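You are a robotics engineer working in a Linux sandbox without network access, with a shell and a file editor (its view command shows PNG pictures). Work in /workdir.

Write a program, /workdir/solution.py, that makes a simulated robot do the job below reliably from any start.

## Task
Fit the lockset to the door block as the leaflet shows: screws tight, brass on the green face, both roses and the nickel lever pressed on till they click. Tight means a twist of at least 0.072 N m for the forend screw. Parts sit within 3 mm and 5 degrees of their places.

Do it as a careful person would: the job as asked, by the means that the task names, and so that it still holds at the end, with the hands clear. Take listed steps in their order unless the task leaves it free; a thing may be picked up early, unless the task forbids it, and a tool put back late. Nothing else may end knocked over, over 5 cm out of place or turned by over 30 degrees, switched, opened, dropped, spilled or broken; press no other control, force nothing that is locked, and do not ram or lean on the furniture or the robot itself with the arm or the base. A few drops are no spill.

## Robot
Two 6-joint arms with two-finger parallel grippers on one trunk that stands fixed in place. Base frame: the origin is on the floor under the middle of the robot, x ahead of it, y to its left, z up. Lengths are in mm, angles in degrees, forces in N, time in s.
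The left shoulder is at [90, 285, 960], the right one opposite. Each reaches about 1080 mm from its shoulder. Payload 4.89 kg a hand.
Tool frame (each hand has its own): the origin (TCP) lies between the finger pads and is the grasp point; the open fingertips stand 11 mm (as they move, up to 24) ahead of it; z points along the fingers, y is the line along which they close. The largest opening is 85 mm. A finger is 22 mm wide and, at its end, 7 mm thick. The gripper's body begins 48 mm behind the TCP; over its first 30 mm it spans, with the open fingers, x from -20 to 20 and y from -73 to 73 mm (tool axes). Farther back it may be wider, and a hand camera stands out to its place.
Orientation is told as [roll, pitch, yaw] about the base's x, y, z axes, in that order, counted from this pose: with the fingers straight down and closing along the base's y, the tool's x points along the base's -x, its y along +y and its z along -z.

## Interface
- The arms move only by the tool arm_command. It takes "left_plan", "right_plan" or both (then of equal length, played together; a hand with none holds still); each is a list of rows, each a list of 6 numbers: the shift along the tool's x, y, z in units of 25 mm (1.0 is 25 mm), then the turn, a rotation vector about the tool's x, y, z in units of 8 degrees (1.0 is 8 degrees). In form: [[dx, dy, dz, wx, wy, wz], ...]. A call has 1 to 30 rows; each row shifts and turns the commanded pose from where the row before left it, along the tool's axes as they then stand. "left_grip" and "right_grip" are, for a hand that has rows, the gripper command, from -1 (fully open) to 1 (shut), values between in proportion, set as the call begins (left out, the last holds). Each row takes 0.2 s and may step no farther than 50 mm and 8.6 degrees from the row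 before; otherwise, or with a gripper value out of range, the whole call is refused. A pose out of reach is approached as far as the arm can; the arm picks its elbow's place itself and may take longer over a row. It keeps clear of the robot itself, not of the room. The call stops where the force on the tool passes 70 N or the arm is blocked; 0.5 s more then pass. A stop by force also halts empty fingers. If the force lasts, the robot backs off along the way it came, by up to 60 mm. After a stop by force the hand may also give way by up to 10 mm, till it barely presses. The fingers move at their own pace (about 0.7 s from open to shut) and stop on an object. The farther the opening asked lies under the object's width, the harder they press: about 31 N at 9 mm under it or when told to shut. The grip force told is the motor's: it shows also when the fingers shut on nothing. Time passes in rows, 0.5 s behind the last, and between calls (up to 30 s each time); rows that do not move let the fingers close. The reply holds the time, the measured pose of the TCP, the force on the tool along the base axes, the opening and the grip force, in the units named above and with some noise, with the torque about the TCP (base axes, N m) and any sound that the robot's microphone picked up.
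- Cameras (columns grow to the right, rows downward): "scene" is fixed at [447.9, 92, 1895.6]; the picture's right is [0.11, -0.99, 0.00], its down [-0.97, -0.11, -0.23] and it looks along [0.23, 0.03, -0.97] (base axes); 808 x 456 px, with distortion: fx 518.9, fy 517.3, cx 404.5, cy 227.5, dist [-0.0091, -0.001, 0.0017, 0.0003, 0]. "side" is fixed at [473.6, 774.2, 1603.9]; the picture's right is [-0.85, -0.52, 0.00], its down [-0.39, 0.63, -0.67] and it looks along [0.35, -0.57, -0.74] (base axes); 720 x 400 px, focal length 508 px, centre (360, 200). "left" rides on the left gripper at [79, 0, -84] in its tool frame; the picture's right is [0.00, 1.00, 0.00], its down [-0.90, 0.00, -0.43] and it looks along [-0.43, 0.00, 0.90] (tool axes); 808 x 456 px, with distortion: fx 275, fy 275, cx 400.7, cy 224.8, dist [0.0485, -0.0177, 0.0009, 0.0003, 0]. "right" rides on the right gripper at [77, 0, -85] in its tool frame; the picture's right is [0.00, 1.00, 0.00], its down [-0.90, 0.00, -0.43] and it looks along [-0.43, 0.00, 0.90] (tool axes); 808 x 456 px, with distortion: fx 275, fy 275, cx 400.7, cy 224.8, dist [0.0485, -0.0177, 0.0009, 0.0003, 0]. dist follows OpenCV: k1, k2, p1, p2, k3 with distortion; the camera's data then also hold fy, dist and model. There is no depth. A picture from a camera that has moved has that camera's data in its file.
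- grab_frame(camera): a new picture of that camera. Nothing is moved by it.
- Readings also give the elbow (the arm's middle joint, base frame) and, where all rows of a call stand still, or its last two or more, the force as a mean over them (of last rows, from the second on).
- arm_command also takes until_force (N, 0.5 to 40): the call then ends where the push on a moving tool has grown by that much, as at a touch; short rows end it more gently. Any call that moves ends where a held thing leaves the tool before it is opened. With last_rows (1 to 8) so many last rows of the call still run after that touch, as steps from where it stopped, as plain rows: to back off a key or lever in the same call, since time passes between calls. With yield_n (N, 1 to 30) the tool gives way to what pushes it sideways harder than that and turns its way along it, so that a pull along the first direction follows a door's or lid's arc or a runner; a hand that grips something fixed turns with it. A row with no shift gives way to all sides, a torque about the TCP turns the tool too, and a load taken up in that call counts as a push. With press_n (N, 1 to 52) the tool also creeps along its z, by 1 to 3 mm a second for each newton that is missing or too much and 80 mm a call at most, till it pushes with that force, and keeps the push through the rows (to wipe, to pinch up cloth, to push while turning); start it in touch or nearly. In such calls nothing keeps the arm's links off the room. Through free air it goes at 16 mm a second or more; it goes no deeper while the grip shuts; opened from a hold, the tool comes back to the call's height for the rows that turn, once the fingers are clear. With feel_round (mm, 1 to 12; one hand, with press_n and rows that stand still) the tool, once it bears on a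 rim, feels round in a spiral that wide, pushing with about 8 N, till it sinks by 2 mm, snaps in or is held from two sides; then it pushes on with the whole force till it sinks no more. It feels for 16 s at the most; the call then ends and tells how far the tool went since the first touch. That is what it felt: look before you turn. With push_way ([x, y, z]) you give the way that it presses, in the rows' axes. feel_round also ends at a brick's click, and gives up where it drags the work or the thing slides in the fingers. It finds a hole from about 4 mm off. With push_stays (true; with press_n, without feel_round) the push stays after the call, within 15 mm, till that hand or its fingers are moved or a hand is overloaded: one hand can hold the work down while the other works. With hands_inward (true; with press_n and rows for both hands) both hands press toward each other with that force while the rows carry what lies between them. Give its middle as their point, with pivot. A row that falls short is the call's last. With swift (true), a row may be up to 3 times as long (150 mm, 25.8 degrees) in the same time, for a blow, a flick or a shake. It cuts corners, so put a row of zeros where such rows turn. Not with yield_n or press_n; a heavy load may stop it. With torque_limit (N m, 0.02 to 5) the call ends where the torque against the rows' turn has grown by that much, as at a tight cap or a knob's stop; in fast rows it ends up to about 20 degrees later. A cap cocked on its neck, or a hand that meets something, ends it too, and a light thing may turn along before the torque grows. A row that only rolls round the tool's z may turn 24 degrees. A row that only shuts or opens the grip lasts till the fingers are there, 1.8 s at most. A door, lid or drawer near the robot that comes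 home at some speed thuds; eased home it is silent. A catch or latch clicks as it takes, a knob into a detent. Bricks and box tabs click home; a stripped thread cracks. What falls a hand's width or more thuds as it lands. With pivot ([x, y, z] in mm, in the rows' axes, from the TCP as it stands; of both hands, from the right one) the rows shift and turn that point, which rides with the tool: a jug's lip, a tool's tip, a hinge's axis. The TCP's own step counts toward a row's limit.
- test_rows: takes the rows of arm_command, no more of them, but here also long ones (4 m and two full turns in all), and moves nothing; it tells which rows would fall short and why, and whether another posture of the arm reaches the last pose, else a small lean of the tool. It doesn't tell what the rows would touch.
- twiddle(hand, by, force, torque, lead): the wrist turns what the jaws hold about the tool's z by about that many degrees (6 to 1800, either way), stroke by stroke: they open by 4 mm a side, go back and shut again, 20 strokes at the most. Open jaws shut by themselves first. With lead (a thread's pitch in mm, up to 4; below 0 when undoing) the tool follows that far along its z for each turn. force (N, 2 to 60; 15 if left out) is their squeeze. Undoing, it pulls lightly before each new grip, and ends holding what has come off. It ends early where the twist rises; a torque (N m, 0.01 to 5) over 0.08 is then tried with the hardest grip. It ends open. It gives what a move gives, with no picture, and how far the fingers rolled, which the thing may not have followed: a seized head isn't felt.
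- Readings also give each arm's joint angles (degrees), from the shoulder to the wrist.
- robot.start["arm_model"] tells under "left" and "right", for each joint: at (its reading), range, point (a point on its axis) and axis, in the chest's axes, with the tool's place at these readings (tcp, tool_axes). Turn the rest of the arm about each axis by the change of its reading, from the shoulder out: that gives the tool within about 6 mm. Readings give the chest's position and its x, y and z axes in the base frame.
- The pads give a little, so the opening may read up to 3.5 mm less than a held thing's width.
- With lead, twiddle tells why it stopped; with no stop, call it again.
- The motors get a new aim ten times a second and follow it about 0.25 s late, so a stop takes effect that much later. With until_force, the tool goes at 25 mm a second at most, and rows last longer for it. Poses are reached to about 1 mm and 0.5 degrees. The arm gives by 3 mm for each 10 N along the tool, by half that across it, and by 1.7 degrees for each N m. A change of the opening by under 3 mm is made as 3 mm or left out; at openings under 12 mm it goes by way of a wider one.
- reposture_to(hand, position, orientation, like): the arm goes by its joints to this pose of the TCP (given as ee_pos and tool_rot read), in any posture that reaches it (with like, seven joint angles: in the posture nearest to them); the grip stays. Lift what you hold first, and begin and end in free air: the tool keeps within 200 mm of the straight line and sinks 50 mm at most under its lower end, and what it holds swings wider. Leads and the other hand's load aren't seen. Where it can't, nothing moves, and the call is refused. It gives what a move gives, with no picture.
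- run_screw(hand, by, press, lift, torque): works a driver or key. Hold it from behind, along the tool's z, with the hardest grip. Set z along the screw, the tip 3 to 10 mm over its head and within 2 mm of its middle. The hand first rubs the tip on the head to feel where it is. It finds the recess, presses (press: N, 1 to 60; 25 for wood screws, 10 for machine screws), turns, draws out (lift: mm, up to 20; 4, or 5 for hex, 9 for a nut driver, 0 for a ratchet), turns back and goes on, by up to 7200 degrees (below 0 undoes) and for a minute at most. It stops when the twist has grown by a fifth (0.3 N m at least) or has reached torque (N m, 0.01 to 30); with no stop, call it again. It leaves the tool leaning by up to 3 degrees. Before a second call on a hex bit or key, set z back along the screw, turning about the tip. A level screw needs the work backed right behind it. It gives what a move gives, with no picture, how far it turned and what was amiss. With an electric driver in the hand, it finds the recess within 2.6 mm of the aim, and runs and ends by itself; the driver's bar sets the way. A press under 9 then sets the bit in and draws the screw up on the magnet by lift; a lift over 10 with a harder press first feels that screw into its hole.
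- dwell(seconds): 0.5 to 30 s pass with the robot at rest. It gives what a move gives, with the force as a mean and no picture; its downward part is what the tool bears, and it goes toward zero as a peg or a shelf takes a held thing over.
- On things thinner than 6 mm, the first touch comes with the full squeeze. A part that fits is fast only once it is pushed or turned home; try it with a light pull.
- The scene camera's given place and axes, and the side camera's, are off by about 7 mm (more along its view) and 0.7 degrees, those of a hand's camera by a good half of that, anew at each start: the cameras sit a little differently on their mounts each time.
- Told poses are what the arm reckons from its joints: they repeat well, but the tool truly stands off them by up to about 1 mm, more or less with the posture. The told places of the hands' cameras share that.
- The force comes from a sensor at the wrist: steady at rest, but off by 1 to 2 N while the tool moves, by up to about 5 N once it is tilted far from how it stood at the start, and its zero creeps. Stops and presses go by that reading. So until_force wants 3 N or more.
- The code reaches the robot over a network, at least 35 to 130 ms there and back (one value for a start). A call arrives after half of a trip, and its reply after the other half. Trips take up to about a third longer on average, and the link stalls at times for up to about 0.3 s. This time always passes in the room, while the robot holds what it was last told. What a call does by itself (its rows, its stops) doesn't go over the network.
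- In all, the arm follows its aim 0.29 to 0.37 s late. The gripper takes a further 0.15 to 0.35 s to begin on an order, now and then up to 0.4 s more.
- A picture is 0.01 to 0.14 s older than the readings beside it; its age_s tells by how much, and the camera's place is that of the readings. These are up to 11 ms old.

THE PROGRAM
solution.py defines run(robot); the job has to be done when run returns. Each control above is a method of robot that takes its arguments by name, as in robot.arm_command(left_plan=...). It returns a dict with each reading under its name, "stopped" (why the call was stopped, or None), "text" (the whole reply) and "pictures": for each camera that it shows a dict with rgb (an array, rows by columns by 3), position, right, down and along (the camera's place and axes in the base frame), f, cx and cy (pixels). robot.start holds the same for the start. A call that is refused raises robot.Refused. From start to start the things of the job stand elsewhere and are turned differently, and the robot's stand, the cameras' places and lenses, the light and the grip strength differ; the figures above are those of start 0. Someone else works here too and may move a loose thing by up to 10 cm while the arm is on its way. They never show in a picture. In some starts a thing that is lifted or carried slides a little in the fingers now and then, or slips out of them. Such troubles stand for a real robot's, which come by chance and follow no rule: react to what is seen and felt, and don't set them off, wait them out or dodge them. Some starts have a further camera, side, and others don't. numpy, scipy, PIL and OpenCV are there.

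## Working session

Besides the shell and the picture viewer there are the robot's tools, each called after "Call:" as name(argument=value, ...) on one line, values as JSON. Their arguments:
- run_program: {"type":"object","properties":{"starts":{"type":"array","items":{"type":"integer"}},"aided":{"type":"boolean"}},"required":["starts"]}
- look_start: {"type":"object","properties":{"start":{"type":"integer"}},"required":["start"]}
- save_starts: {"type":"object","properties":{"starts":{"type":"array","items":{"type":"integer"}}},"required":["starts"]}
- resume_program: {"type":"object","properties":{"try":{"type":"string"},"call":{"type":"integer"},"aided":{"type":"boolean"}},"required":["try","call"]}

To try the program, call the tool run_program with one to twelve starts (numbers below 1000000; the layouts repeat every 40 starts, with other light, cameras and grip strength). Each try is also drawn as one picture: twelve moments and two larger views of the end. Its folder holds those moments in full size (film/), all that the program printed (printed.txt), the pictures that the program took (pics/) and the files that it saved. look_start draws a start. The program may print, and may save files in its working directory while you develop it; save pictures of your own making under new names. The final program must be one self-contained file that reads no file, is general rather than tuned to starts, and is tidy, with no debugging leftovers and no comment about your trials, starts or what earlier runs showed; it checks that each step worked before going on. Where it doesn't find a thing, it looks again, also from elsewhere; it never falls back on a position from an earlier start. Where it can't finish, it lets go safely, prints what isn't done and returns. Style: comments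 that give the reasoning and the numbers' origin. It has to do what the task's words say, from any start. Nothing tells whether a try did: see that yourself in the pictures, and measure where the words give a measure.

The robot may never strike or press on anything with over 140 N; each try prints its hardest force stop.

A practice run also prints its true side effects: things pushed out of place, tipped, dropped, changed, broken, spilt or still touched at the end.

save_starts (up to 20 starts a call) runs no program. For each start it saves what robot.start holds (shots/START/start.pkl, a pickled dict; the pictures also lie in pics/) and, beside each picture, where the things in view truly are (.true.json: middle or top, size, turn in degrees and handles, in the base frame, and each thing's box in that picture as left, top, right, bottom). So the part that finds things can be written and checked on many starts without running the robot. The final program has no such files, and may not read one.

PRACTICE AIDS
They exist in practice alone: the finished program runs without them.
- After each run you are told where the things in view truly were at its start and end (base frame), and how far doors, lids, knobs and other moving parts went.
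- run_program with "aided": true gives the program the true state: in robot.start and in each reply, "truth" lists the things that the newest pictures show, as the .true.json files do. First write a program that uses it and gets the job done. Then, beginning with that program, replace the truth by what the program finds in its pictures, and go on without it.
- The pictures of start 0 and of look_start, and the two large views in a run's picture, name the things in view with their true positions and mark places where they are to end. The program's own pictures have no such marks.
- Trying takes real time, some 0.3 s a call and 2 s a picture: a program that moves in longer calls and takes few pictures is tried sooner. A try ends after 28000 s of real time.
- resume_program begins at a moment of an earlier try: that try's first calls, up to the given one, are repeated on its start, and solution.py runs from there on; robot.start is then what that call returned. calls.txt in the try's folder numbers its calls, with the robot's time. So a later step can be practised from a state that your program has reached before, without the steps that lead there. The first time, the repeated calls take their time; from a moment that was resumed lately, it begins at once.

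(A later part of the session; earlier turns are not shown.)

```bash
cd /workdir; cat src/p0_math.py src/p2_parts.py
```

```text
import collections
import contextlib
import copy
import functools
import itertools
import math

import cv2
import numpy as np
from scipy.ndimage import maximum_filter
from scipy.optimize import least_squares
from scipy.sparse.csgraph import dijkstra
from scipy.spatial.distance import cdist
from scipy.spatial.transform import Rotation

HANDS = ("left", "right")
OTHER = {"left": "right", "right": "left"}
X, Y, Z = np.eye(3)
CORNERS = np.array([[1, 1], [-1, 1], [-1, -1], [1, -1]])


class Trouble(Exception):
    """A step did not work out; the caller may try it another way."""


class NoWay(Trouble):
    """A move was not even begun, for want of reach or of room."""


# ---------------------------------------------------------------------------
# Poses are 4 x 4 matrices, in millimetres and degrees.
# ---------------------------------------------------------------------------

def unit(v):
    v = np.asarray(v, float)
    return v / np.maximum(np.linalg.norm(v, axis=-1, keepdims=True), 1e-9)


def shift(*v):
    pose = np.eye(4)
    pose[:3, 3] = v[0] if len(v) == 1 else v
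    return pose


def turn(axis, degrees):
    pose = np.eye(4)
    pose[:3, :3] = Rotation.from_rotvec(unit(axis) * degrees, degrees=True).as_matrix()
    return pose


def frame(origin, z, x):
    """The pose at origin with this z axis, and its x axis as near to x as can be."""
    z = unit(z)
    y = unit(np.cross(z, x))
    pose = shift(origin)
    pose[:3, :3] = np.array([np.cross(y, z), y, z]).T
    return pose


def inv(pose):
    return np.linalg.inv(pose)


def carry(pose, points):
    """Points given in a pose's own axes, in the axes that the pose is given in."""
    return np.asarray(points, float) @ np.swapaxes(pose[..., :3, :3], -1, -2) + (
        pose[..., None, :3, 3] if pose.ndim > 2 else pose[:3, 3])


def poses_at(places, turns):
    poses = np.tile(np.eye(4), (len(places), 1, 1))
    poses[:, :3, :3], poses[:, :3, 3] = turns.as_matrix(), places
    return poses


def pose_of(step):
    """Six numbers (a shift, then a rotation vector) as a pose."""
    pose = shift(step[:3])
    pose[:3, :3] = Rotation.from_rotvec(step[3:], degrees=True).as_matrix()
    return pose


def step_of(pose):
    return np.r_[pose[:3, 3], Rotation.from_matrix(pose[:3, :3]).as_rotvec(degrees=True)]


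def apart(a, b):
    """The distance and the angle between two poses."""
    step = step_of(inv(a) @ b)
    return np.linalg.norm(step[:3]), np.linalg.norm(step[3:])


def line(a, b, count):
    """count poses on the straight way from a (left out) to b."""
    step = step_of(inv(a) @ b)
    return np.array([a @ pose_of(step * k / count) for k in range(1, count + 1)])


class Solid:
    """A prism whose section is a rounded rectangle: a box, a round bar or an oval bar."""

    def __init__(self, pose, size, corner=0.0):
        self.pose, self.size, self.corner = pose, np.asarray(size, float), corner

    def at(self, pose):
        return Solid(pose @ self.pose, self.size, self.corner)

    def balls(self):
        """Balls (x, y, z, radius) that about fill the prism."""
        radius = max(self.size.min() / 2, 4.0)
        free = np.maximum(self.size / 2 - radius, 0)
        grid = np.array(list(itertools.product(
            *[np.linspace(-f, f, 1 + math.ceil(f / max(radius * 0.8, 6))) for f in free])))
        if self.corner > radius:
            core = self.size[:2] / 2 - self.corner
            nearest = np.clip(grid[:, :2], -core, core)
            out = grid[:, :2] - nearest
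            reach = np.minimum(np.linalg.norm(out, axis=1, keepdims=True), self.corner - radius)
            grid[:, :2] = nearest + unit(out) * reach
        return np.c_[carry(self.pose, grid), np.full(len(grid), radius)]


def box(x, y, z, corner=0.0):
    """The prism between these limits, with its upright edges rounded."""
    limits = np.array([x, y, z], float)
    return Solid(shift(limits.mean(1)), limits[:, 1] - limits[:, 0], corner)


def bar(a, b, diameter):
    a, b = np.asarray(a, float), np.asarray(b, float)
    side = X if abs(unit(b - a)[0]) < 0.9 else Y
    return Solid(frame((a + b) / 2, b - a, side),
                 (diameter, diameter, np.linalg.norm(b - a)), diameter / 2)


class Solids:
    """Several solids, laid out so that many points can be tested at once."""

    def __init__(self, solids):
        back = np.array([inv(s.pose) for s in solids], np.float32)
        self.axes = [np.ascontiguousarray(back[:, k, :3].T) for k in range(3)]
        self.origin = [back[:, k, 3] for k in range(3)]
        self.corner = np.array([s.corner for s in solids], np.float32)
        self.half = np.array([s.size / 2 for s in solids], np.float32).T

    def distance(self, points):
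        """The signed distance from each point to the nearest solid."""
        points = points.astype(np.float32)
        x, y, z = (np.abs(points @ self.axes[k] + self.origin[k]) - self.half[k] for k in range(3))
        x, y = x + self.corner, y + self.corner
        flat = (np.sqrt(np.maximum(x, 0) ** 2 + np.maximum(y, 0) ** 2)
                + np.minimum(np.maximum(x, y), 0) - self.corner)
        return (np.sqrt(np.maximum(flat, 0) ** 2 + np.maximum(z, 0) ** 2)
                + np.minimum(np.maximum(flat, z), 0)).min(-1)


# ---------------------------------------------------------------------------
# The things.  Sizes were measured in close pictures from the hand cameras.
# The door's axes: origin in the middle of its upper edge, x along that edge
# from the cylinder's hole toward the spindle's, y out of the green face, z up.
# Every part's axes are laid so that it goes home along its own -z.
# ---------------------------------------------------------------------------

TABLE = 720.0
DOOR_HEIGHT = 180.0
FACE = 22.1                    # half the door's thickness
SPINDLE = np.array([30.0, 0.0, -57.0])
OVAL = np.array([-27.0, 0.0, -57.0])
SCREW_HOLES = (68.0, -68.0)
PLATE, ROSE_HEIGHT = 6.4, 10.0  # how far a rose's base plate and the rose stand off the door


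class Shape:
    """Solids, flat marks on them (holes, painted lines), and how many turns about z change nothing."""

    def __init__(self, solids, marks=(), turns=1):
        self.solids, self.marks = solids, list(marks)
        self.twins = np.array([turn(Z, 360 * k / turns) for k in range(turns)])
        self.balls = np.concatenate([s.balls() for s in solids])
        self.middle = np.average([s.pose[:3, 3] for s in solids], 0, [s.size.prod() for s in solids])
        self.radius = np.linalg.norm(self.balls[:, :3] - self.middle, axis=1).max() + 5

    def at(self, pose):
        return [s.at(pose) for s in self.solids]


def mark(middle, out, length, width, rounded=False):
    return Solid(frame(middle, out, X), (length, width, 0), rounded * width / 2)


DOOR = Shape(
    [box((-120, 120), (-FACE, FACE), (-112, 0)), box((-85, 85), (-FACE, FACE), (-169, -112)),
     box((-110, 110), (-60, 60), (-180, -169)), bar(SPINDLE - (FACE + PLATE) * Y, SPINDLE + (FACE + PLATE) * Y, 43.2),
     box((55.5, 82.5), (-45, 45), (-169, -131.4)), box((-82.5, -55.5), (-45, 45), (-169, -131.4))],
    [mark((0, 0, 0), Z, 160.8, 22.8), mark((0, 0, -3.2), Z, 108.6, 14.2), mark((0, 14.1, 0), Z, 240, 0)]
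    + [mark((x, 0, -3.2), Z, 4.3, 4.3, True) for x in SCREW_HOLES]
    + [mark(OVAL + FACE * out, out, 31.2, 18.1, True) for out in (Y, -Y)]
    + [mark(SPINDLE + (FACE + PLATE) * out, out, 13, 13, True) for out in (Y, -Y)])
LOCK = Shape([box((-80, 80), (-11, 11), (-2.6, 0)), box((-54, 54), (-6.5, 6.5), (-78.5, -2.6)),
              box((-44, -12), (-4.7, 4.7), (0, 18)), box((20.2, 39.6), (-5.8, 5.8), (0, 12.5))],
             [mark((x, 0, 0), Z, 5.4, 5.4, True) for x in SCREW_HOLES]
             + [mark(OVAL + 6.5 * out, out, 31.2, 18.1, True) for out in (Y, -Y)]
             + [mark(SPINDLE + 6.5 * out, out, 19, 19, True) for out in (Y, -Y)])
SCREW = Shape([bar((0, 0, -4.5), (0, 0, 0), 8), bar((0, 0, -24), (0, 0, -4.5), 4.5)], [mark((0, 0, 0), Z, 5.3, 5.3, True)])
ROSE = Shape([bar((0, 0, 0), (0, 0, ROSE_HEIGHT), 51.6)],
             [mark((0, 0, ROSE_HEIGHT), Z, 12.1, 12.1, True), mark((0, 0, 0), -Z, 45, 45, True)], turns=24)
CYLINDER = Shape([box((-14.8, 14.8), (-8.3, 8.3), (-46, 0), 8.3), box((-19.3, 19.3), (-12.7, 12.7), (0, 3.5), 12.7),
                  bar((0, 0, 3.5), (0, 0, 11), 10.7), box((-13, 13), (-5, 5), (11, 27))], turns=2)
NICKEL_LEVER = Shape([bar((-8.8, 0, 46), (99.8, 0, 46), 18.7), bar((0, 0, 0), (0, 0, 46), 18)],
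                     [mark((0, 0, 0), -Z, 8.6, 8.6)])
BRASS_LEVER = Shape(NICKEL_LEVER.solids + [box((-4, 4), (-4, 4), (-86.3, 0))])

# What else stands on the table, each with its origin on the table top.
LOCK_IN_BLOCK = shift(0, 0, 90.8)
SLOTTED_BLOCK = Shape([box((-75, 75), (-30, 30), (0, 43.6))], turns=2)
LOADED_BLOCK = Shape(SLOTTED_BLOCK.solids + LOCK.at(LOCK_IN_BLOCK), [m.at(LOCK_IN_BLOCK) for m in LOCK.marks])
DRILLED_BLOCK = Shape([box((-75, 75), (-28, 28), (0, 18))], turns=2)
TOOL_BLOCK = Shape([box((-95, 95), (-35, 35), (0, 70)), box((21, 63), (-21, 21), (100, 226), 6),
                    bar((-42, 0, 100), (-42, 0, 196), 30)])
LEAFLET = Shape([box((0, 297), (-210, 210), (-2, 0)).at(turn(Y, -63)), box((2, 193), (-210, 210), (0, 1))])

# The door's clamp is screwed to the table, so the table and the wall behind it are known with the door.
TABLE_CORNER, TABLE_SIZE = shift(-200, -650, -DOOR_HEIGHT), (560, 1300)  # less the strip by the wall
LEAFLET_PATCH = shift(120, -150, -DOOR_HEIGHT), (385, 790)               # it stands behind the door, facing it
FLOOR = box((-1000, -197), (-1500, 1500), (-182, -180))                  # the speckled floor shows through here
# The strip by the wall is not searched, and is kept clear of, 10 cm high, whatever may lie there.
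WALL = [box((520, 700), (-3000, 3000), (-900, 1500)), box((360, 520), (-650, 650), (-DOOR_HEIGHT, -80))]


def resting(shape, axis, degrees):
    """The pose in which a shape, tipped so far, lies on a table at height 0."""
    pose = turn(axis, degrees)
    low = min((s.pose[2, 3] - np.abs(s.pose[2, :3]) @ (s.size / 2 - s.corner * (X + Y))
               - s.corner * np.linalg.norm(s.pose[2, :2])) for s in shape.at(pose))
    return shift(0, 0, -low) @ pose


SCREW_LYING = resting(SCREW, Y, -83.5)   # on the rim of its head and on its tip


class Grasp:
    """A way to hold a part: the tool's pose in the part's axes, and the part's width there."""

    def __init__(self, pose, width, fits=True, spare=12, cost=0.0):
        """fits tells whether the part can be put home so; spare is how much wider the fingers open."""
        self.pose, self.width, self.opening = pose, width, min(width + spare, 85)
        self.fits, self.cost, self.failed = fits, cost, False

    def but(self, pose):
        """This grasp as it has turned out."""
        grasp = copy.copy(self)
        grasp.pose = pose
        return grasp


def pinch(point, closing, approach, tilt, depth, width, cost=0.0, **more):
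    """The grasp in which the pads meet a part at point, and reach depth past it along approach.

    Tilted about the closing line, they do so with one corner, and the point lies
    as far inside the pad's end as inside its side.
    """
    sine, cosine = abs(math.sin(math.radians(tilt))), math.cos(math.radians(tilt))
    inside = min(depth / (sine + cosine), 11) if tilt else 11
    ahead = (depth - inside * sine) / cosine
    return Grasp(frame(point, approach, np.cross(closing, approach)) @ turn(Y, tilt)
                 @ shift(np.sign(tilt) * (11 - inside), 0, ahead - fingertip(width)), width,
                 cost=cost + abs(tilt) / 40, **more)


class Part:
    """A loose thing: its shape, the ways to hold it, its place on the door, and where it is now."""

    def __init__(self, name, shape, brass, rests, grasps=(), home=None, stroke=0.0, short=0.0, nips=()):
        """rests are the ways it can lie, the likeliest first.  nips are further grasps, to get it out of a corner.

        brass tells its colour where that is needed to know it, and is None elsewhere.
        At stroke from its home it is still some 4 mm clear of the hole's rim.  A light
        push leaves it short of home by so much: the rest takes a snap, or the thread.
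        """
        self.name, self.shape, self.brass, self.rests = name, shape, brass, rests
        self.home, self.stroke, self.short = home, stroke, short
        own = Solids(shape.solids)

        def leaves_room(grasp):
            return all((own.distance(carry(grasp.pose @ shift(0, 0, -back), balls[:, :3])) > balls[:, 3] - 0.6).all()
                       for back, balls in [(0, hand_balls(grasp.width + 2))]
                       + [(back, hand_balls(grasp.opening)) for back in (0, 15, 30)])

        self.grasps, self.nips = list(filter(leaves_room, grasps)), list(filter(leaves_room, nips))
        self.pose = None              # where it lies or sits, in the base frame, if that is known
        self.hand = self.grasp = None  # while it is held
        self.lost_at = None           # where it was last known to be, once it is missed
        self.misses = []              # where the fingers found nothing to hold
        self.fitted = False           # it sits in the door, though perhaps not yet home
        self.fast = not short         # it has snapped or been tightened, if it has to
        self.fitters = HANDS

    def same(self, a, b):
        """Whether it would lie at about the same place at these two poses."""
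        return np.linalg.norm(carry(a, self.shape.middle) - carry(b, self.shape.middle)) < 0.3 * self.shape.radius + 4

    def credit(self, seen):
        """How far a fit is to be believed: less where the fingers have come up empty before."""
        return seen.share - 0.08 * sum(self.same(seen.pose, miss) for miss in self.misses)

    def lose(self, pose):
        self.lost_at = carry(pose, self.shape.middle)
        self.pose = self.hand = self.grasp = None
        self.fitted, self.fast = False, not self.short


def lock_grasps():
    grasps = [pinch((-24, 0, 9), side * Y, -Z, tilt, 7.5, 10, spare=10)
              for side in (-1, 1) for tilt in (-35, -20, 0, 20, 35)]
    # Lying flat, it can only be taken across its whole height, between the two bolts.
    grasps += [pinch((4, 0, -39.2), a * Z, b * Y, tilt, 5, 78.5, fits=False)
               for a, b in itertools.product((-1, 1), repeat=2) for tilt in (-40, -20, 0, 20, 40)]
    return grasps


def screw_grasps():
    # Across the head, which lies near the pads' edge so that most of the shank stands free.
    grasps = [Grasp(frame((0, 0, -2), -X, side * Z) @ turn(Y, side * lean)
                    @ shift(side * aside, 0, depth - fingertip(8.8)), 8.8, spare=8, cost=(side < 0) + abs(lean) / 20)
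              for side in (1, -1) for lean, aside, depth in ((-6.5, 6, 3.3), (-14, 3, 1.5), (5, 6, 2.4))]
    # Where it lies hemmed in, a leaning hand can nip it from any side and carry it to a better place.
    down = SCREW_LYING[:3, :3].T @ -Z
    for askew, tilt in itertools.product(range(0, 360, 8), (-48, -40, -32, -20, 0, 20, 32, 40, 48)):
        closing = turn(down, askew)[:3, 1]
        grasps.append(pinch((0, 0, -11), closing, down, tilt, 2.4, 26 * abs(closing[2]) + 8.8 * abs(closing[1]),
                            spare=6, fits=False, cost=3 * abs(closing[2])))
    return grasps


def cylinder_grasps():
    tilts = (-70, -55, -40, -25, -12, 0, 12, 25, 40, 55, 70)
    grasps = [pinch((0, 0, 22), X, -Z, tilt, 10, 28.3) for tilt in tilts]
    grasps += [pinch((0, 0, 21), Y, -Z, tilt, 9, 10, cost=2) for tilt in tilts]
    return grasps + [pinch((0, 0, -24), closing, side * approach, tilt, 7, width, fits=False)
                     for closing, approach, width in ((X, Y, 29.6), (Y, X, 16.6))
                     for side in (-1, 1) for tilt in (-40, -20, 0, 20, 40)]


def lever_grasps():
    # Flat on the corner, the pads square the lever up and push right behind its neck.
    grasps = [pinch((0, 0, 40), side * Y, turn(Y, angle)[:3, 0], 0, 14, 18.7, spare=16)
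              for side in (-1, 1) for angle in (-18, 0, 20, 40, 60, 80)]
    # By the neck alone, the hand may lean along the door.
    grasps += [pinch((0, 0, 24), side * turn(Z, angle)[:3, 1], turn(Z, angle)[:3, 0], 0, 10, 18, cost=3)
               for side in (-1, 1) for angle in (-40, -22, 22, 40)]
    for a, b in itertools.product((-1, 1), repeat=2):
        grasps += [pinch((0, 0, 22), a * X, b * Y, tilt, 8, 18, fits=False) for tilt in (-30, 0, 30)]
        grasps += [pinch((along, 0, 46), a * closing, b * approach, tilt, 8, 18.7, fits=False)
                   for along in (40, 65) for closing, approach in ((Z, Y), (Y, Z))
                   for tilt in (-45, -25, 0, 25, 45)]
    return grasps


def nips_round(points, axis, widths, depth):
    """Grasps from all round an axis, at these points on it.  widths are those across the axis, the larger one first."""
    grasps = []
    for point, roll, tilt in itertools.product(points, range(0, 360, 20), (-50, -25, 0, 25, 50)):
        closing, approach = (frame(0 * Z, axis, X + Z) @ turn(Z, roll))[:3, :2].T
        width = widths[1] + (widths[0] - widths[1]) * abs(math.cos(math.radians(roll)))
        grasps += [pinch(point, side * closing, approach, tilt, depth, width, fits=False, spare=10) for side in (-1, 1)]
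    return grasps


def lock_nips():
    """By the faces of the case, from below and from its ends."""
    ways = [((x, 0, -66), Z) for x in (-40, 0, 40)] + [((-42 * end, 0, z), end * X) for end in (-1, 1) for z in (-25, -62)]
    return [pinch(point, side * Y, approach, tilt, 16, 13, fits=False)
            for point, approach in ways for side in (-1, 1) for tilt in (-50, -25, 0, 25, 50)]


def make_parts():
    """The parts, in the order in which the leaflet fits them."""
    def on_face(place, side, height, x):
        return frame(place + side * (FACE + height) * Y, side * Y, x)

    def rose(name, side):
        # The fingertips stay 3.5 mm off the rose's back, or they meet the door before it snaps.
        grasps = [pinch((0, 0, 7), Y, -Z, tilt, 3.5, 51.6) for tilt in (-50, -35, -20, 0, 20, 35, 50)]
        grasps += [pinch((0, 0, 5), X, Z, tilt, 3.5, 51.6, fits=False) for tilt in (-40, -20, 0, 20, 40)]
        nips = [pinch((0, 0, 5), Y, side * X, tilt, 6, 51.6, fits=False) for side in (-1, 1) for tilt in (-30, -15, 0, 15, 30)]
        return Part(name, ROSE, side > 0, [resting(ROSE, X, 0), resting(ROSE, X, 180)], grasps,
                    on_face(SPINDLE, side, 0, Z), 11, 2.0, nips)

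    def lever(name, side, shape, stroke, short):
        return Part(name, shape, side > 0, [resting(shape, X, -90), resting(shape, X, 90)], lever_grasps(),
                    on_face(SPINDLE, side, ROSE_HEIGHT, -Z), stroke, short,
                    nips_round([(30, 0, 46), (55, 0, 46), (80, 0, 46)], X, (18.7, 18.7), 6)
                    + nips_round([(0, 0, 18)], Z, (18, 18), 6))

    return [
        Part("mortise lock", LOCK, None, [resting(LOCK, X, tip) for tip in (86.6, -86.6, 0)],
             lock_grasps(), shift(0, 0, -0.5), 83, nips=lock_nips()),
        *[Part(name + " forend screw", SCREW, True, [SCREW_LYING], screw_grasps(), shift(x, 0, 3.5), 23.5, 10.0)
          for name, x in zip(("far", "near"), SCREW_HOLES)],
        rose("nickel rose", -1),
        Part("thumbturn cylinder", CYLINDER, None, [resting(CYLINDER, X, 0), resting(CYLINDER, X, 84.5)],
             cylinder_grasps(), on_face(OVAL, -1, 0, X), 50, nips=nips_round([(0, 0, -20), (0, 0, -34)], Z, (29.6, 16.6), 6)),
        rose("brass rose", 1),
        lever("brass lever", 1, BRASS_LEVER, 91, 0.0),
        lever("nickel lever", -1, NICKEL_LEVER, 27, 2.4)]


def make_furniture():
    """What else is on the table, the tallest first."""
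    across = [pinch((x, 0, 34), Y, -Z, tilt, 12, 60) for x in (-55, -28, 0, 28, 55) for tilt in (-35, -15, 0, 15, 35)]
    return [Part("leaflet", LEAFLET, None, [np.eye(4)]), Part("tool block", TOOL_BLOCK, None, [np.eye(4)]),
            Part("slotted block", SLOTTED_BLOCK, None, [np.eye(4)], across),
            Part("drilled block", DRILLED_BLOCK, None, [np.eye(4)])]
```

```bash
cd /workdir; sed -n 385,400p runs/052_start4/calls.txt | cut -c1-260; grep -n -E '^ *39[0-7] ' runs/052_start4/log.txt | cut -c1-500; W=200 ./lg 052_start4 | tail -22
```

```text
385 1035.1 s arm_command
386 1036.8 s arm_command
387 1042.6 s arm_command
388 1043.9 s arm_command
389 1051.1 s arm_command
390 1052.8 s arm_command
391 1058.4 s arm_command
392 1059.7 s arm_command
393 1066.5 s arm_command
394 1068.0 s arm_command
395 1070.9 s arm_command
396 1072.1 s arm_command
397 1073.7 s arm_command
398 1073.7 s grab_frame
399 1075.1 s arm_command
400 1076.5 s arm_command
214: 390   1053    grip left 15 = 15.2
215: 392   1060    grip left 0 = 8.9
216: 394   1068    grip left 15 = 15.2
217: 395   1071    * l [701.5  80.3 924.1] F [0.1, 0.7, 2.5] T -0.01 op 8.9 stops so far: 1, the hardest at 70 N | stopped in row 12 (left hand): the force on the tool passed its limit at 70 N (the readings are from after the stop); the commanded pose is now the measured one
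218: 396   1072     * l [701.5  80.3 924.1] F [-1.5, -1.6, 1.3] T 0.01 op 8.9 stops so far: 1, the hardest at 70 N | stopped in row 1 (left hand): the held thing left the tool; the commanded pose is now the measured one
219: 396   1072    grip left 0 = 8.9
220: 397   1072    !! SLIP? left [701.5  80.3 924.1] door [-68.6  -0.3  23.3] stopped in row 1 (left hand): the held thing left the tool; the commanded pose is now the measured one None ['stopped in row 1 (left hand): the held t'] 19
221: 397   1072    ! ratchet the robot refused arm_command: row 1 steps farther than a row can; nothing moved
222: 397   1072   ! tighten the robot refused arm_command: row 1 steps farther than a row can; nothing moved
223: 397   1072  ! fit_part the robot refused arm_command: row 1 steps farther than a row can; nothing moved
224: 397   1072 > fit_part near forend screw
225: 397   1072  > tighten near forend screw
 452 1241 * l [702.1 80.7 924.1] F [0.5, -0.2, -0.8] T 0.0 op 14.9 stops so far: 1, the hardest at 70 N
 453 1247 * l [701.2 80.2 924.2] F [0.7, -0.5, 2.3] T -0.04 op 14.9 stops so far: 1, the hardest at 70 N
 454 1253 * l [701.6 79.8 924.2] F [2.4, -1.7, 2.0] T -0.01 op 8.9 stops so far: 1, the hardest at 70 N
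 455 1257 * l [701.9 79.9 924.2] F [4.0, -0.1, 1.7] T 0.0 op 8.9 stops so far: 1, the hardest at 70 N
 456 1259 * l [701.9 80. 924.4] F [0.4, -0.1, -0.6] T -0.02 op 14.9 stops so far: 1, the hardest at 70 N
 457 1260 * l [700.5 79.6 930.8] F [0.8, 0.0, -1.2] T 0.0 op 14.9 stops so far: 1, the hardest at 70 N
 458 1260 ratchet -0.6 1400 0.2 = False g 9.8 [118.0]
 459 1264 * l [702. 79.3 929.5] F [0.7, -0.4, -1.1] T 0.0 op 14.9 stops so far: 1, the hardest at 70 N
 460 1265 * l [702.5 80.4 924.2] F [0.7, -0.1, -0.6] T -0.01 op 14.9 stops so far: 1, the hardest at 70 N
 461 1268 * l [702.5 80.4 924.3] F [0.6, -0.2, -0.7] T 0.01 op 14.9 stops so far: 1, the hardest at 70 N
 462 1270 * l [702.4 80.4 924.3] F [0.3, 0.1, -0.7] T 0.02 op 8.9 stops so far: 1, the hardest at 70 N
 463 1272 * l [701.7 80. 924.5] F [0.5, 0.0, -0.4] T 0.12 op 8.9 stops so far: 1, the hardest at 70 N | the torque grew by the amount asked; the commanded pose is now the measured one
 464 1274 * l [701.7 80. 924.5] F [1.0, -0.2, -0.9] T 0.0 op 14.5 stops so far: 1, the hardest at 70 N
 465 1275 * l [701.7 80.2 932.6] F [1.0, 0.1, -1.6] T -0.01 op 14.5 stops so far: 1, the hardest at 70 N
 466 1275 ratchet -0.6 140 0.1 = True g 38.9 [117.0]
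 467 1276 * l [702.6 79.8 950.2] F [0.6, 0.1, -1.2] T -0.03 op 0.0 stops so far: 1, the hardest at 70 N
 468 1278 * l [701.5 80.2 939.9] F [0.8, 0.1, -0.8] T 0.0 op 0.0 stops so far: 1, the hardest at 70 N
 469 1280 * l [702.6 79.9 927.8] F [0.9, -0.1, -0.1] T -0.01 op 0.0 stops so far: 1, the hardest at 70 N | TOUCH
 469 1280 feel_head left [702. 80. 928.1] = -0.3
 470 1281 * l [701.4 80. 950.1] F [0.9, -0.3, -1.4] T -0.01 op 0.0 stops so far: 1, the hardest at 70 N
 471 1286 * l [428.8 518.3 1091.2] F [0.8, -0.3, -1.1] T 0.0 op 0.0 stops so far: 1, the hardest at 70 N
 471 1286 > put_back
```

```bash
cd /workdir; cat src/p5_plan.py src/p6_eyes.py
```

```text
# ---------------------------------------------------------------------------
# Choosing hands and grasps.  A pose's "ease" is the smaller of the degrees left
# to a joint's end and a like figure for the gap to the nearest obstacle.
# ---------------------------------------------------------------------------

EASY = 22.0       # more ease than this is no better
NO_WAY = -99.0
BACK = 40.0       # how far behind a grasp the straight approach begins
LIFT = 45.0       # how far a part is lifted straight up: the lock stands 32 mm deep in its block
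AHEAD = 10.0      # how far before its stroke a part is brought to the door
OVER_TABLE = box((-130, 300), (-560, 560), (-DOOR_HEIGHT, 170))   # in the door's axes
PARKED = {hand: frame((430, side * 520, 1090), -Z, -X) for hand, side in zip(HANDS, (1, -1))}


def yawed(degrees):
    return Rotation.from_rotvec(np.outer(degrees, Z), degrees=True)


def gaps(shape, poses, solids):
    """How far a shape keeps from these solids at each of these poses."""
    balls = shape.balls[::1 + len(shape.balls) // 60]
    return (Solids(solids).distance(carry(poses, balls[:, :3])) - balls[:, 3]).min(-1)


class Cell(Arms):
    """The arms among the things on the table."""

    def __init__(self, robot):
        super().__init__(robot)
        self.parts, self.furniture = make_parts(), make_furniture()
        self.door = None
        self.backing = None       # the hand that is pressing on something, and must stay
        self.unknown = 275.0      # how high the things stand that have not been found yet
        self.rng = np.random.default_rng(1)

    def call(self, control, **arguments):
        """Any call may show that a hand has lost what it held: its fingers have then closed further."""
        reply = super().call(control, **arguments)
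        for hand in HANDS:
            part = self.held(hand)
            if part and self.opening(hand) < (part.grasp.width - 4 if "left the tool" in str(reply["stopped"]) else 1.5):
                part.lose(self.where(part))
                raise Trouble(f"the {part.name} has slipped out of the {hand} hand")
        return reply

    def held(self, hand):
        return next((part for part in self.parts + self.furniture if part.hand == hand), None)

    def busy(self, hand):
        return hand == self.backing or self.held(hand) is not None

    def where(self, part):
        return self.tool(part.hand) @ inv(part.grasp.pose) if part.hand else part.pose

    def things(self, but=None):
        """The solids of the door and of all that is known to be on the table or in a hand."""
        solids = [] if but is DOOR else DOOR.at(self.door @ shift(0, 0, -1))  # the forend lies sunk in it
        for part in self.parts + self.furniture:
            if part is not but and self.where(part) is not None and not (but is DOOR and part.fitted):
                solids += part.shape.at(self.where(part))
        return solids

    def solids(self, but=None):
        """Everything that stands still.  What is not fast to the door counts 1.5 mm larger all round."""
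        solids = list(FIXED)
        if self.unknown:
            solids.append(box((450, 1600), (-1200, 1200), (TABLE, TABLE + self.unknown)))
        if self.door is not None:
            solids += DOOR.at(self.door) + [s.at(self.door) for s in WALL]
        for part in self.parts + self.furniture:
            if part is not but and part.pose is not None:
                more = 0 if part.fitted else 1.5
                solids += [Solid(s.pose, s.size + 2 * more, s.corner + more) for s in part.shape.at(part.pose)]
        return solids

    def riding(self, hand, opening=None):
        """The balls of a hand and of what it holds, in the tool's axes."""
        balls, part = hand_balls(self.opening(hand) if opening is None else opening), self.held(hand)
        if part:
            own = part.shape.balls
            balls = np.r_[balls, np.c_[carry(inv(part.grasp.pose), own[:, :3]), own[:, 3]]]
        return balls

    def bulk(self, hand, tool=None):
        """The balls of a whole arm, in the base frame: as it stands, or with its tool at this pose."""
        centres, radii = arm_balls(hand, self.joints(hand) if tool is None else joints_for(hand, tool), self.riding(hand))
        return np.c_[centres[0], radii]

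    def move(self, hand, tool, opening=None):
        """Take a hand to a pose by a free way; the other one makes room if it can and must."""
        goal, other = joints_for(hand, tool), OTHER[hand]
        if leeway(goal) < -2:
            raise NoWay(f"a pose is out of the {hand} arm's reach")
        balls = self.riding(hand)
        if opening is not None:
            balls = np.r_[balls, hand_balls(opening)[:FINGER_BALLS + 12]]
        while True:
            space = Space(hand, balls, self.solids(), self.bulk(other))
            # A part is carried low, and well inside the table's edge, wherever there is such a way.
            limits = [OVER_TABLE.at(self.door), None] if self.held(hand) else [None]
            paths = (space.route(self.joints(hand), goal, over) for over in limits if space.clearance(goal)[0] > -4)
            path = next((path for path in paths if path is not None), None)
            if path is not None:
                break
            if self.busy(other) or self.parked(other) or tool is PARKED[hand]:
                raise NoWay(f"there is no free way for the {hand} hand")
            self.move(other, PARKED[other])
        stopped = self.follow(hand, path, opening)
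        if stopped:
            raise Trouble(f"the {hand} hand was stopped on its way: {stopped}")

    def parked(self, hand):
        return apart(self.tool(hand), PARKED[hand])[0] < 30

    def park(self, hand):
        """Take a hand out of the way, if it is free to go."""
        if not self.parked(hand) and not self.busy(hand):
            self.move(hand, PARKED[hand])

    def ease(self, hand, ways, opening, solids, other=None):
        """The ease of each of many ways; a way is a row of tool poses that are passed in turn."""
        joints = joints_for(hand, ways)
        ease = np.minimum(leeway(joints).min(1), EASY)
        ease[np.nan_to_num(np.abs(np.diff(joints, axis=1))).max((1, 2), initial=0) > 40] = NO_WAY
        space = Space(hand, hand_balls(opening), solids, other) if ease.max() > 0 else None
        for k in range(ways.shape[1]):
            left = np.flatnonzero(ease > 0)
            if len(left):
                gap = space.clearance(joints[left, k], grasping=True)
                ease[left] = np.minimum(ease[left], 6 + 2 * gap)
        return np.where(ease > 0, ease, NO_WAY)

    def pick_ease(self, hand, grasp, poses, solids):
        """The ease of taking a part in this grasp from each of these poses."""
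        tools = poses @ grasp.pose
        ways = np.stack([tools @ shift(0, 0, -BACK), tools @ shift(0, 0, -BACK / 2), tools, shift(0, 0, LIFT) @ tools], 1)
        return self.ease(hand, ways, grasp.opening, solids)

    def homes(self, part):
        """The poses at which a part is equally at home; a screw may go in turned any way, as a rose may."""
        return self.door @ part.home @ (ROSE if part.shape is SCREW else part.shape).twins

    def fit_ease(self, hand, part, grasp, solids):
        """The ease of putting a held part home, for each of its twin poses there."""
        homes = self.homes(part)
        tools = [homes @ shift(0, 0, out) @ grasp.pose for out in np.linspace(part.stroke + AHEAD, part.short + 3, 3)]
        ways = np.stack(tools + [tools[-1] @ shift(0, 0, -BACK)], 1)
        return self.ease(hand, ways, grasp.opening, solids)

    def meeting(self, part, hands, grasps, solids):
        """The best pose at which a part may pass from a giver to a taker, with its ease.

        It is sought low over the table and well inside its edge, in case the part should fall.
        """
        places = np.random.default_rng(1).uniform((-150, -450, -120), (150, 450, 170), (4000, 3))
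        poses = self.door @ poses_at(places, Rotation.random(len(places), random_state=1)) @ shift(-part.shape.middle)
        risk = 0.03 * (places[:, 2] + 120) + 0.06 * np.maximum(-70 - places[:, 0], 0)
        ways = [np.stack([poses @ g.pose, poses @ g.pose @ shift(0, 0, -BACK)], 1) for g in grasps]
        ease = np.minimum(np.min([leeway(joints_for(hand, way)).min(1) for hand, way in zip(hands, ways)], 0), EASY)
        best = [k for k in np.argsort(risk - ease)[:100] if ease[k] > 0]
        if not best:
            return NO_WAY, None
        ease = np.min([self.ease(hand, way[best], g.opening, solids) for hand, way, g in zip(hands, ways, grasps)], 0)
        ease[gaps(part.shape, poses[best], solids) < 30] = NO_WAY
        for k, its_ease in sorted(zip(best, ease), key=lambda pair: risk[pair[0]] - pair[1])[:8]:
            bulks = [arm_balls(hand, joints_for(hand, way[k]), hand_balls(g.opening)) for hand, way, g in zip(hands, ways, grasps)]
            links = len(LINK_RADII)
            between = min((cdist(a[0][0, :links], b[0][back]) - a[1][:links, None] - b[1]).min()
                          for a, b in (bulks, bulks[::-1]) for back in (0, 1))
            if its_ease > 0 and between > 8:
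                return its_ease - risk[k] / 2, poses[k]
        return NO_WAY, None

    @staticmethod
    @functools.cache
    def agree(a, b):
        """Whether two hands can hold a part in these grasps at once, and come and go."""
        for me, it in ((a, b), (b, a)):
            still, moving = hand_balls(it.width), hand_balls(me.opening)
            for back in (0, BACK / 2, BACK):
                between = cdist(carry(me.pose @ shift(0, 0, -back), moving[:, :3]), carry(it.pose, still[:, :3]))
                if (between - moving[:, 3:] - still[:, 3]).min() < 3:
                    return False
        return True

    def picks(self, part, grasps, pose, solids):
        """For each hand and grasp that can take a part lying at pose: the ease, and the best twin of that pose."""
        picks, poses = {}, pose @ part.shape.twins
        for hand, grasp in itertools.product(HANDS, grasps):
            ease = self.pick_ease(hand, grasp, poses, solids)
            if ease.max() > 0:
                picks[hand, grasp] = ease.max(), poses[ease.argmax()]
        return picks

    def chain(self, part, pose=None):
        """The best row of (hand, grasp, pose) steps that ends in a grasp fit to put the part home.

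        The first step takes it from where it lies, or would lie at pose, or else tells how
        it is held; each further one is a handover.  Returns the chain's worth, and the chain.
        """
        solids, grasps = self.solids(but=part), list(part.grasps)
        if part.hand and pose is None:
            first = {(part.hand, part.grasp): (EASY, self.where(part))}
            grasps.append(part.grasp)
        else:
            first = self.picks(part, grasps, part.pose if pose is None else pose, solids)
        last = {(hand, grasp): self.fit_ease(hand, part, grasp, solids).max()
                for hand in part.fitters for grasp in grasps if grasp.fits}
        last = {step: ease for step, ease in last.items() if ease > 0}

        # Each handover is a chance to drop the part, and costs about half of all the ease there is.
        chains = [((a,), min(first[a][0], last[a])) for a in first if a in last]
        if max([ease for _, ease in chains], default=0) < EASY / 2 and part.shape is not SCREW:
            for a, c in itertools.product(first, last):
                ease = min(first[a][0], last[c])
                if c[1] is part.grasp:
                    continue
                if a[0] != c[0]:
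                    chains += [((a, c), ease)] * self.agree(a[1], c[1])
                else:
                    chains += [((a, (OTHER[a[0]], b), c), ease) for b in part.grasps
                               if self.agree(a[1], b) and self.agree(b, c[1])]

        def worth(steps, ease):
            return ease - 10 * (len(steps) - 1) - sum(grasp.cost for _, grasp in steps)

        best, met = (-math.inf, None), {}
        for steps, ease in sorted(chains, key=lambda chain: -worth(*chain)):
            if worth(steps, ease) <= best[0] + 2 or (len(met) > 25 and best[1]) or len(met) > 150:
                break
            poses = [first[steps[0]][1]]
            for a, b in zip(steps, steps[1:]):
                if ease > 0 and (a, b) not in met:
                    met[a, b] = self.meeting(part, (a[0], b[0]), (a[1], b[1]), solids)
                if ease > 0:
                    ease = min(ease, met[a, b][0])
                    poses.append(met[a, b][1])
            if ease > 0 and worth(steps, ease) > best[0]:
                best = worth(steps, ease), [(*step, pose) for step, pose in zip(steps, poses)]
        return best

    def places(self, part):
        """Free poses on the table at which a held part can be laid down, the easiest first."""
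        count, solids = 1500, self.solids(but=part)
        spots = self.rng.uniform((-130, -420, -DOOR_HEIGHT), (150, 420, -DOOR_HEIGHT), (count, 3))
        poses = (self.door @ poses_at(spots, yawed(self.rng.uniform(0, 360, count))) @ self.rng.choice(part.rests, count)
                 @ self.rng.choice(part.shape.twins, count))
        room = gaps(part.shape, poses, self.things(but=part))
        poses, room = poses[room > 30], room[room > 30]
        # It may hang askew, so that the fingers meet the table first; it is then let go a little above it.
        for above in (6, 12, 20):
            ease = self.pick_ease(part.hand, part.grasp, shift(0, 0, above) @ poses, solids)
            if ease.max() > 0:
                break
        return [poses[k] for k in np.argsort(-ease - np.minimum(room, 100) / 10) if ease[k] > 0]

    def presses(self, part, hand):
        """The easiest way for a hand to press a fitted part toward the door with its fingertips.

        Returns the ease, the tool's pose as it touches, and the fingers' opening.
        """
        if part.shape is ROSE:
            height, opening, rolls = ROSE_HEIGHT, 22, np.arange(0, 360, 15)   # on both sides of the hole
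        elif part.shape is LOCK:
            height, opening, rolls = 0, 0, (0, 180)                           # between the bolts
        else:
            height, opening = 27 if part.shape is CYLINDER else 55.4, 0       # on the knob, or across the handle
            rolls = 0, 20, 40, 140, 160, 180, 200, 220, 320, 340
        grasps = [pinch((0, 0, height), turn(Z, roll)[:3, 1], -Z, tilt, 0, opening)
                  for roll in rolls for tilt in (-70, -58, -45, -30, -15, 0, 15, 30, 45, 58, 70)]
        touches = self.door @ part.home @ np.array([grasp.pose for grasp in grasps])
        ways = np.stack([shift(part.pose[:3, 2] * out) @ touches for out in (2, 20, 38)], 1)
        other = self.bulk(OTHER[hand]) if self.busy(OTHER[hand]) else None
        ease = self.ease(hand, ways, opening, self.solids(but=part), other)
        best = (ease - [2 * grasp.cost for grasp in grasps]).argmax()
< truncated lines 278-376 >
... cameras[:, :3, 0] @ picture.pose[:3, 0] / len(unlike)
            order = [k for k in np.argsort(-worth) if leeway(joints[k]) > 8][:400]
            if not order:
                continue
            busy = self.busy(other)
            space = Space(hand, self.riding(hand, opening), self.solids(), self.bulk(other) if busy else None)
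            others = self.things(but) + (self.arm(other) if busy else [])
            for k in np.array(order)[space.clearance(joints[order]) > 15][:60]:
                local = carry(inv(cameras[k]), points)
                seen = (np.abs(local[:, :2]) < local[:, 2:] * (1.3, 0.75)).all(1) & ~hidden(
                    points, cameras[k][:3, 3], others + [s.at(tools[k]) for s in hand_solids(opening)])
                views.append((worth[k] + 1.5 * seen.mean(), hand, tools[k], opening))
        for _, hand, tool, opening in sorted(views, key=lambda view: -view[0])[:4]:
            try:
                self.park(OTHER[hand])
                self.move(hand, tool, None if self.held(hand) else opening)
                return self.snap(hand)
            except NoWay:
                continue
        raise NoWay("no camera can be brought to a place with a view")

    def explore(self, pictures, tried, near=None):
        """Look at the spot of the table that these pictures show worst, and that is not among tried.

        Spots near the given place come first, or else those near the door.
        """
        spots, others = carry(self.door, TABLE_SPOTS), self.things()
        far = np.abs(TABLE_SPOTS[:, 1]) / 2000 if near is None else np.linalg.norm((spots - near)[:, :2], axis=1) / 500
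        shown = np.where(Solids(others).distance(spots) < 12, np.inf, far)
        for picture in pictures:
            eye = picture.pose[:3, 3]
            seen = picture.project(spots)[1] & ~hidden(spots, eye, others + picture.robot_solids)
            shown += seen * sharpness(eye[2] - TABLE, ((spots - eye) ** 2).sum(1)) * (1 - 0.8 * picture.glare)
        for spot in tried:
            shown += 0.7 * (np.linalg.norm(spots - spot, axis=1) < 120)
        tried.append(spots[shown.argmin()])
        around = (np.linalg.norm(spots - tried[-1], axis=1) < 130) & (shown < shown.min() + 0.4)
        pictures.append(self.look(HANDS, spots[around], 400))

    def find_door(self):
        """Look down on the table from high up, and from further places until the door is seen."""
        for count, (hand, y) in enumerate((("left", 200), ("right", -80), ("left", 480), ("right", -350),
                                           ("left", -50), ("right", 200))):
            self.move(hand, frame((620, y, 1140), -Z, -X) @ turn(Y, -12), 85)
            self.snap(hand)
            if count:
                overhead = Overhead(self.pictures, shift(420, -600, TABLE), (800, 1400), [])
                fits = [fit(DOOR, pose @ turn(Z, half), [picture], (8, 8, 5, 0.7, 0.7, 3))
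                        for pose in overhead.search(DOOR, shift(0, 0, DOOR_HEIGHT), 3) for half in (0, 180)
                        for picture in best_views(DOOR, pose, self.pictures, [], 2)]
                best = max(fits, key=lambda seen: seen.share * min(seen.count, 300))
                if best.share > 0.7 and best.count > 250:
                    return frame((*best.pose[:2, 3], TABLE + DOOR_HEIGHT), Z, best.pose[:3, 0])
        raise Trouble("the door block is not to be seen")

    def survey(self):
        """Find the door, calibrate the cameras on it, and take pictures of all the table."""
        self.door = self.find_door()
        points = carry(self.door, [(x, y, z) for x in (-125, 0, 125) for y in (-25, 25) for z in (2, -110)])
        for hand in HANDS:
            taken = []
            for distance in (300, 380, 300, 380):
                taken.append(self.look([hand], points, distance, unlike=taken))
        for _ in range(2):
            self.door, self.mounts = calibrate(self.pictures, self.door)
        pictures, tried = list(self.pictures), []
        for _ in range(6):
            self.explore(pictures, tried)
        self.take_stock(pictures, tried)
        self.unknown = 0

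    def take_stock(self, pictures, tried):
        """Find all things whose places are not known, taking more pictures while one is missing.

        The large ones come first, so that their edges are not taken for those of small ones.
        """
        for part in self.furniture + sorted(self.parts, key=lambda part: -part.shape.radius):
            doubtful = []
            for more, least in ((0, SURE), (2, SURE - 0.08), (3, LIKELY + 0.05), (3, LIKELY)):
                if self.where(part) is None:
                    for _ in range(more):
                        self.explore(pictures, tried, part.lost_at)
                    self.seek(part, pictures, doubtful)
                    best = max(doubtful, key=part.credit, default=None)
                    if part.pose is None and best and part.credit(best) > (LIKELY if part.lost_at is None else least):
                        part.pose = best.pose
            if part.shape is TOOL_BLOCK and all(tall.pose is not None for tall in self.furniture[:2]):
                self.unknown = min(self.unknown, 110)   # the lock in its block is the tallest of the rest

    def seek(self, part, pictures, doubtful):
        """Seek a thing in these pictures, and look closer at what may be it.  What stays in doubt is added to doubtful."""
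        lock, block = self.parts[0], self.furniture[2]
        patch, yaws = (self.door @ TABLE_CORNER, TABLE_SIZE), (0, 360)
        if part.shape is LEAFLET:
            patch, yaws = (self.door @ LEAFLET_PATCH[0], LEAFLET_PATCH[1]), (-35, 35)
        if part in (lock, block) and self.where(lock) is None:
            for seen in candidates(LOADED_BLOCK, block.rests, pictures, self.things(but=block), patch)[:1]:
                if seen.share > SURE:
                    block.pose, lock.pose = seen.pose, seen.pose @ LOCK_IN_BLOCK
                    return
        others, fallen = self.things(), part in self.parts and part.lost_at is not None
        found = candidates(part.shape, part.rests, pictures, others, patch, part.brass, yaws)[:3]
        if fallen:
            strays, spots = self.strays(part, pictures), carry(self.door, FALL_SPOTS)
            gap = Solids(strays.others).distance(spots)
            spots = spots[(gap > 1) & (np.minimum(gap, spots[:, 2] - TABLE) < 5 + 0.3 * part.shape.radius)]
            odds = np.exp(-np.linalg.norm((spots - part.lost_at)[:, :2], axis=1) / 1000)
            found += self.leaning(part, strays, [strays.search(part.shape, spot)
                                                 for spot in strays.heaps(spots, odds, 0.7 * part.shape.radius, 8)])
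        looks = 0
        for seen in sorted(found, key=part.credit, reverse=True):
            if looks == 3 or any(part.same(seen.pose, other.pose) and other.share > seen.share - 0.1 for other in doubtful):
                continue
            if part in self.parts and (fallen or seen.share < SURE):
                close, looks = [], looks + 1
                for _ in range(2):
                    with contextlib.suppress(NoWay):
                        close.append(self.look_at(part, seen.pose, close))
                pictures += close
                seen = self.remeasure(part, seen.pose, close)
            if part.credit(seen) > SURE:
                part.pose = seen.pose
                return
            doubtful.append(seen)

    def strays(self, part, pictures):
        """The edges in these pictures that nothing but this part accounts for."""
        plain, busy = [(DOOR, self.door)], [FLOOR.at(self.door)]
        for other in self.parts + self.furniture:
            if other is not part and self.where(other) is not None:
                if other in self.furniture[2:] or (other.fitted and other.shape is LOCK):
                    plain.append((other.shape, other.pose))
                else:
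                    busy += other.shape.at(self.where(other))
        return Strays(pictures, plain, busy)

    @staticmethod
    def leaning(part, strays, fits):
        """Those of these free fits that can be of a fallen part.  With the freedom to lean, any fit gains some 0.04."""
        return [seen._replace(share=seen.share - 0.04) for seen in fits
                if seen.share > FAINTLY and gaps(part.shape, seen.pose[None], strays.others)[0] > -4
                and of_colour(part.brass, part.shape, seen.pose, strays.pictures, strays.others)]

    def remeasure(self, part, pose, pictures):
        """The best fit of a part near this pose in close pictures."""
        if not pictures:
            return Fit(pose, 0.0, 0, None)
        others, middle, reach = self.things(but=part), carry(pose, part.shape.middle), 20 + part.shape.radius
        patch = shift(*middle[:2] - reach, TABLE), (2 * reach, 2 * reach)
        fits = candidates(part.shape, part.rests, pictures, others, patch, part.brass)
        if part.lost_at is None:
            fits.append(fit_lying(part.shape, pose, pictures, others))
        else:
            strays = self.strays(part, pictures)
            fits += self.leaning(part, strays, [strays.search(part.shape, middle), fit_free(part.shape, pose, pictures, others)])
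        return max(fits, key=lambda seen: seen.share, default=Fit(pose, 0.0, 0, None))

    def look_at(self, part, pose, unlike=(), **options):
        points = carry(pose, part.shape.balls[::1 + len(part.shape.balls) // 20, :3])
        return self.look([hand for hand in HANDS if not self.busy(hand)], points, 160 + 1.2 * part.shape.radius,
                         unlike=unlike, but=part, **options)

    def refit(self, part, pictures):
        """Fit a lying thing anew.  If it is not plainly where it was, someone may have moved it by up to 10 cm."""
        others = self.things(but=part)
        seen = fit_lying(part.shape, part.pose, pictures, others, 3.0)
        if seen.share < SURE:
            reach = 110 + part.shape.radius
            patch = shift(*carry(part.pose, part.shape.middle)[:2] - reach, TABLE), (2 * reach, 2 * reach)
            for elsewhere in candidates(part.shape, part.rests, pictures, others, patch, part.brass)[:1]:
                if elsewhere.share > max(seen.share + 0.12, LIKELY):
                    return elsewhere
        return seen

    def review(self, pictures, but=None):
        """Note it if these pictures show a loose thing plainly elsewhere than it was thought to be."""
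        for part in self.furniture[1:] + self.parts:
            if part is not but and part.pose is not None and not part.fitted:
                middle = carry(part.pose, part.shape.middle)
                if any(p.project(middle[None])[1][0] and np.linalg.norm(p.pose[:3, 3] - middle) < 400 for p in pictures):
                    seen = self.refit(part, pictures)
                    if seen.share > SURE and np.linalg.norm(carry(seen.pose, part.shape.middle) - middle) > 8:
                        part.pose = seen.pose

    def find(self, part):
        """Seek a missing thing: round the place where it was lost, then all over the table."""
        pictures = []
        if part.lost_at is not None:
            points = np.c_[part.lost_at[:2] + 90 * np.r_[CORNERS, [[0, 0]]], np.full(5, TABLE + 5)]
            for _ in range(3):
                pictures.append(self.look(HANDS, points, 330, unlike=pictures))
            self.review(pictures)
        self.take_stock(pictures, [])
        if part.pose is None:
            raise Trouble(f"the {part.name} is nowhere to be seen")

    def register(self, picture, part):
        """Put a picture right by what it shows of the door round a part's place.  Returns the correction.

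        That takes out what the arm misjudges of its own pose, and what is left of the camera's error.
        """
        fitted = [other for other in self.parts if other.fitted and other is not part]
        pieces = [(DOOR, np.eye(4))] + [(other.shape, inv(self.door) @ other.pose) for other in fitted]
        solids, marks = [], []
        for shape, pose in pieces:
            cover = Solids(shape.at(pose))
            marks = [m for m in marks if cover.distance(m.pose[None, :3, 3])[0] > 0.3] + [m.at(pose) for m in shape.marks]
            solids += shape.at(pose)
        others = self.things(but=DOOR) + (part.shape.at(part.pose) if part.fitted else [])
        seen = fit(Shape(solids, marks), self.door, [picture], (1.5, 1.5, 1.5, 0.3, 0.3, 0.3), others, self.door @ part.home)
        correction = self.door @ inv(seen.pose) if seen.share > LIKELY and seen.count > 60 else np.eye(4)
        picture.pose = correction @ picture.pose
        picture.robot_solids = [s.at(correction) for s in picture.robot_solids]
        return correction

    def gauge(self, part, pictures, correction=np.eye(4)):
        """Measure how a part really lies in its hand, whose pose is off by correction.  Returns whether it was seen.

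        The flat pads let it slide between them and turn about their closing line, but little else.
        """
        tool, others = correction @ self.tool(part.hand), self.things(but=part)
        pose, pads = tool @ inv(part.grasp.pose), tool @ shift(0, 0, fingertip(part.grasp.width) - 6)
        seen = fit(part.shape, pose, pictures, (1.5, 0.7, 1.5, 1, 2.5, 1), others, pads)
        for swing in (0, 25, -25, 50, -50, 75, -75):
            if seen.share < (LIKELY if swing else SURE - 0.1):
                farther = fit(part.shape, pads @ turn(Y, swing) @ inv(pads) @ pose, pictures, (5, 1, 5, 3, 12, 3), others, pads)
                seen = farther if farther.share > max(seen.share + 0.1, LIKELY * bool(swing)) else seen
        if seen.share > FAINTLY:
            step = step_of(inv(pose) @ seen.pose)
            step[5] *= part.shape not in (ROSE, SCREW)   # how a round part is turned cannot be seen
            part.grasp = part.grasp.but(inv(pose @ pose_of(step)) @ tool)
        return seen.share > FAINTLY

    def inspect(self, part):
        """How far a part in the door is from home, seen from two sides; None if it is not there."""
        home = self.door @ part.home
        pose = part.pose if part.fitted else home
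        pictures = []
        for _ in range(2):
            pictures.append(self.look_at(part, pose, pictures, way=-0.5 * unit(Z + home[:3, 2]), across=[0.75 * home[:3, 2]]))
            self.register(pictures[-1], part)
        others = self.things(but=part)
        outs = [carry(inv(home), pose[:3, 3])[2]] if part.fitted else np.arange(0, part.stroke - 4, 10)
        seen = max((fit(part.shape, home @ shift(0, 0, out), pictures, (0.6, 0.6, 4, 0.7, 0.7, 0.7), others) for out in outs),
                   key=lambda seen: seen.share)
        if seen.share < (FAINTLY if part.fitted else SURE):
            return None
        out = carry(inv(home), seen.pose[:3, 3])[2]
        part.pose, part.fitted = home @ shift(0, 0, out), True
        return out
```

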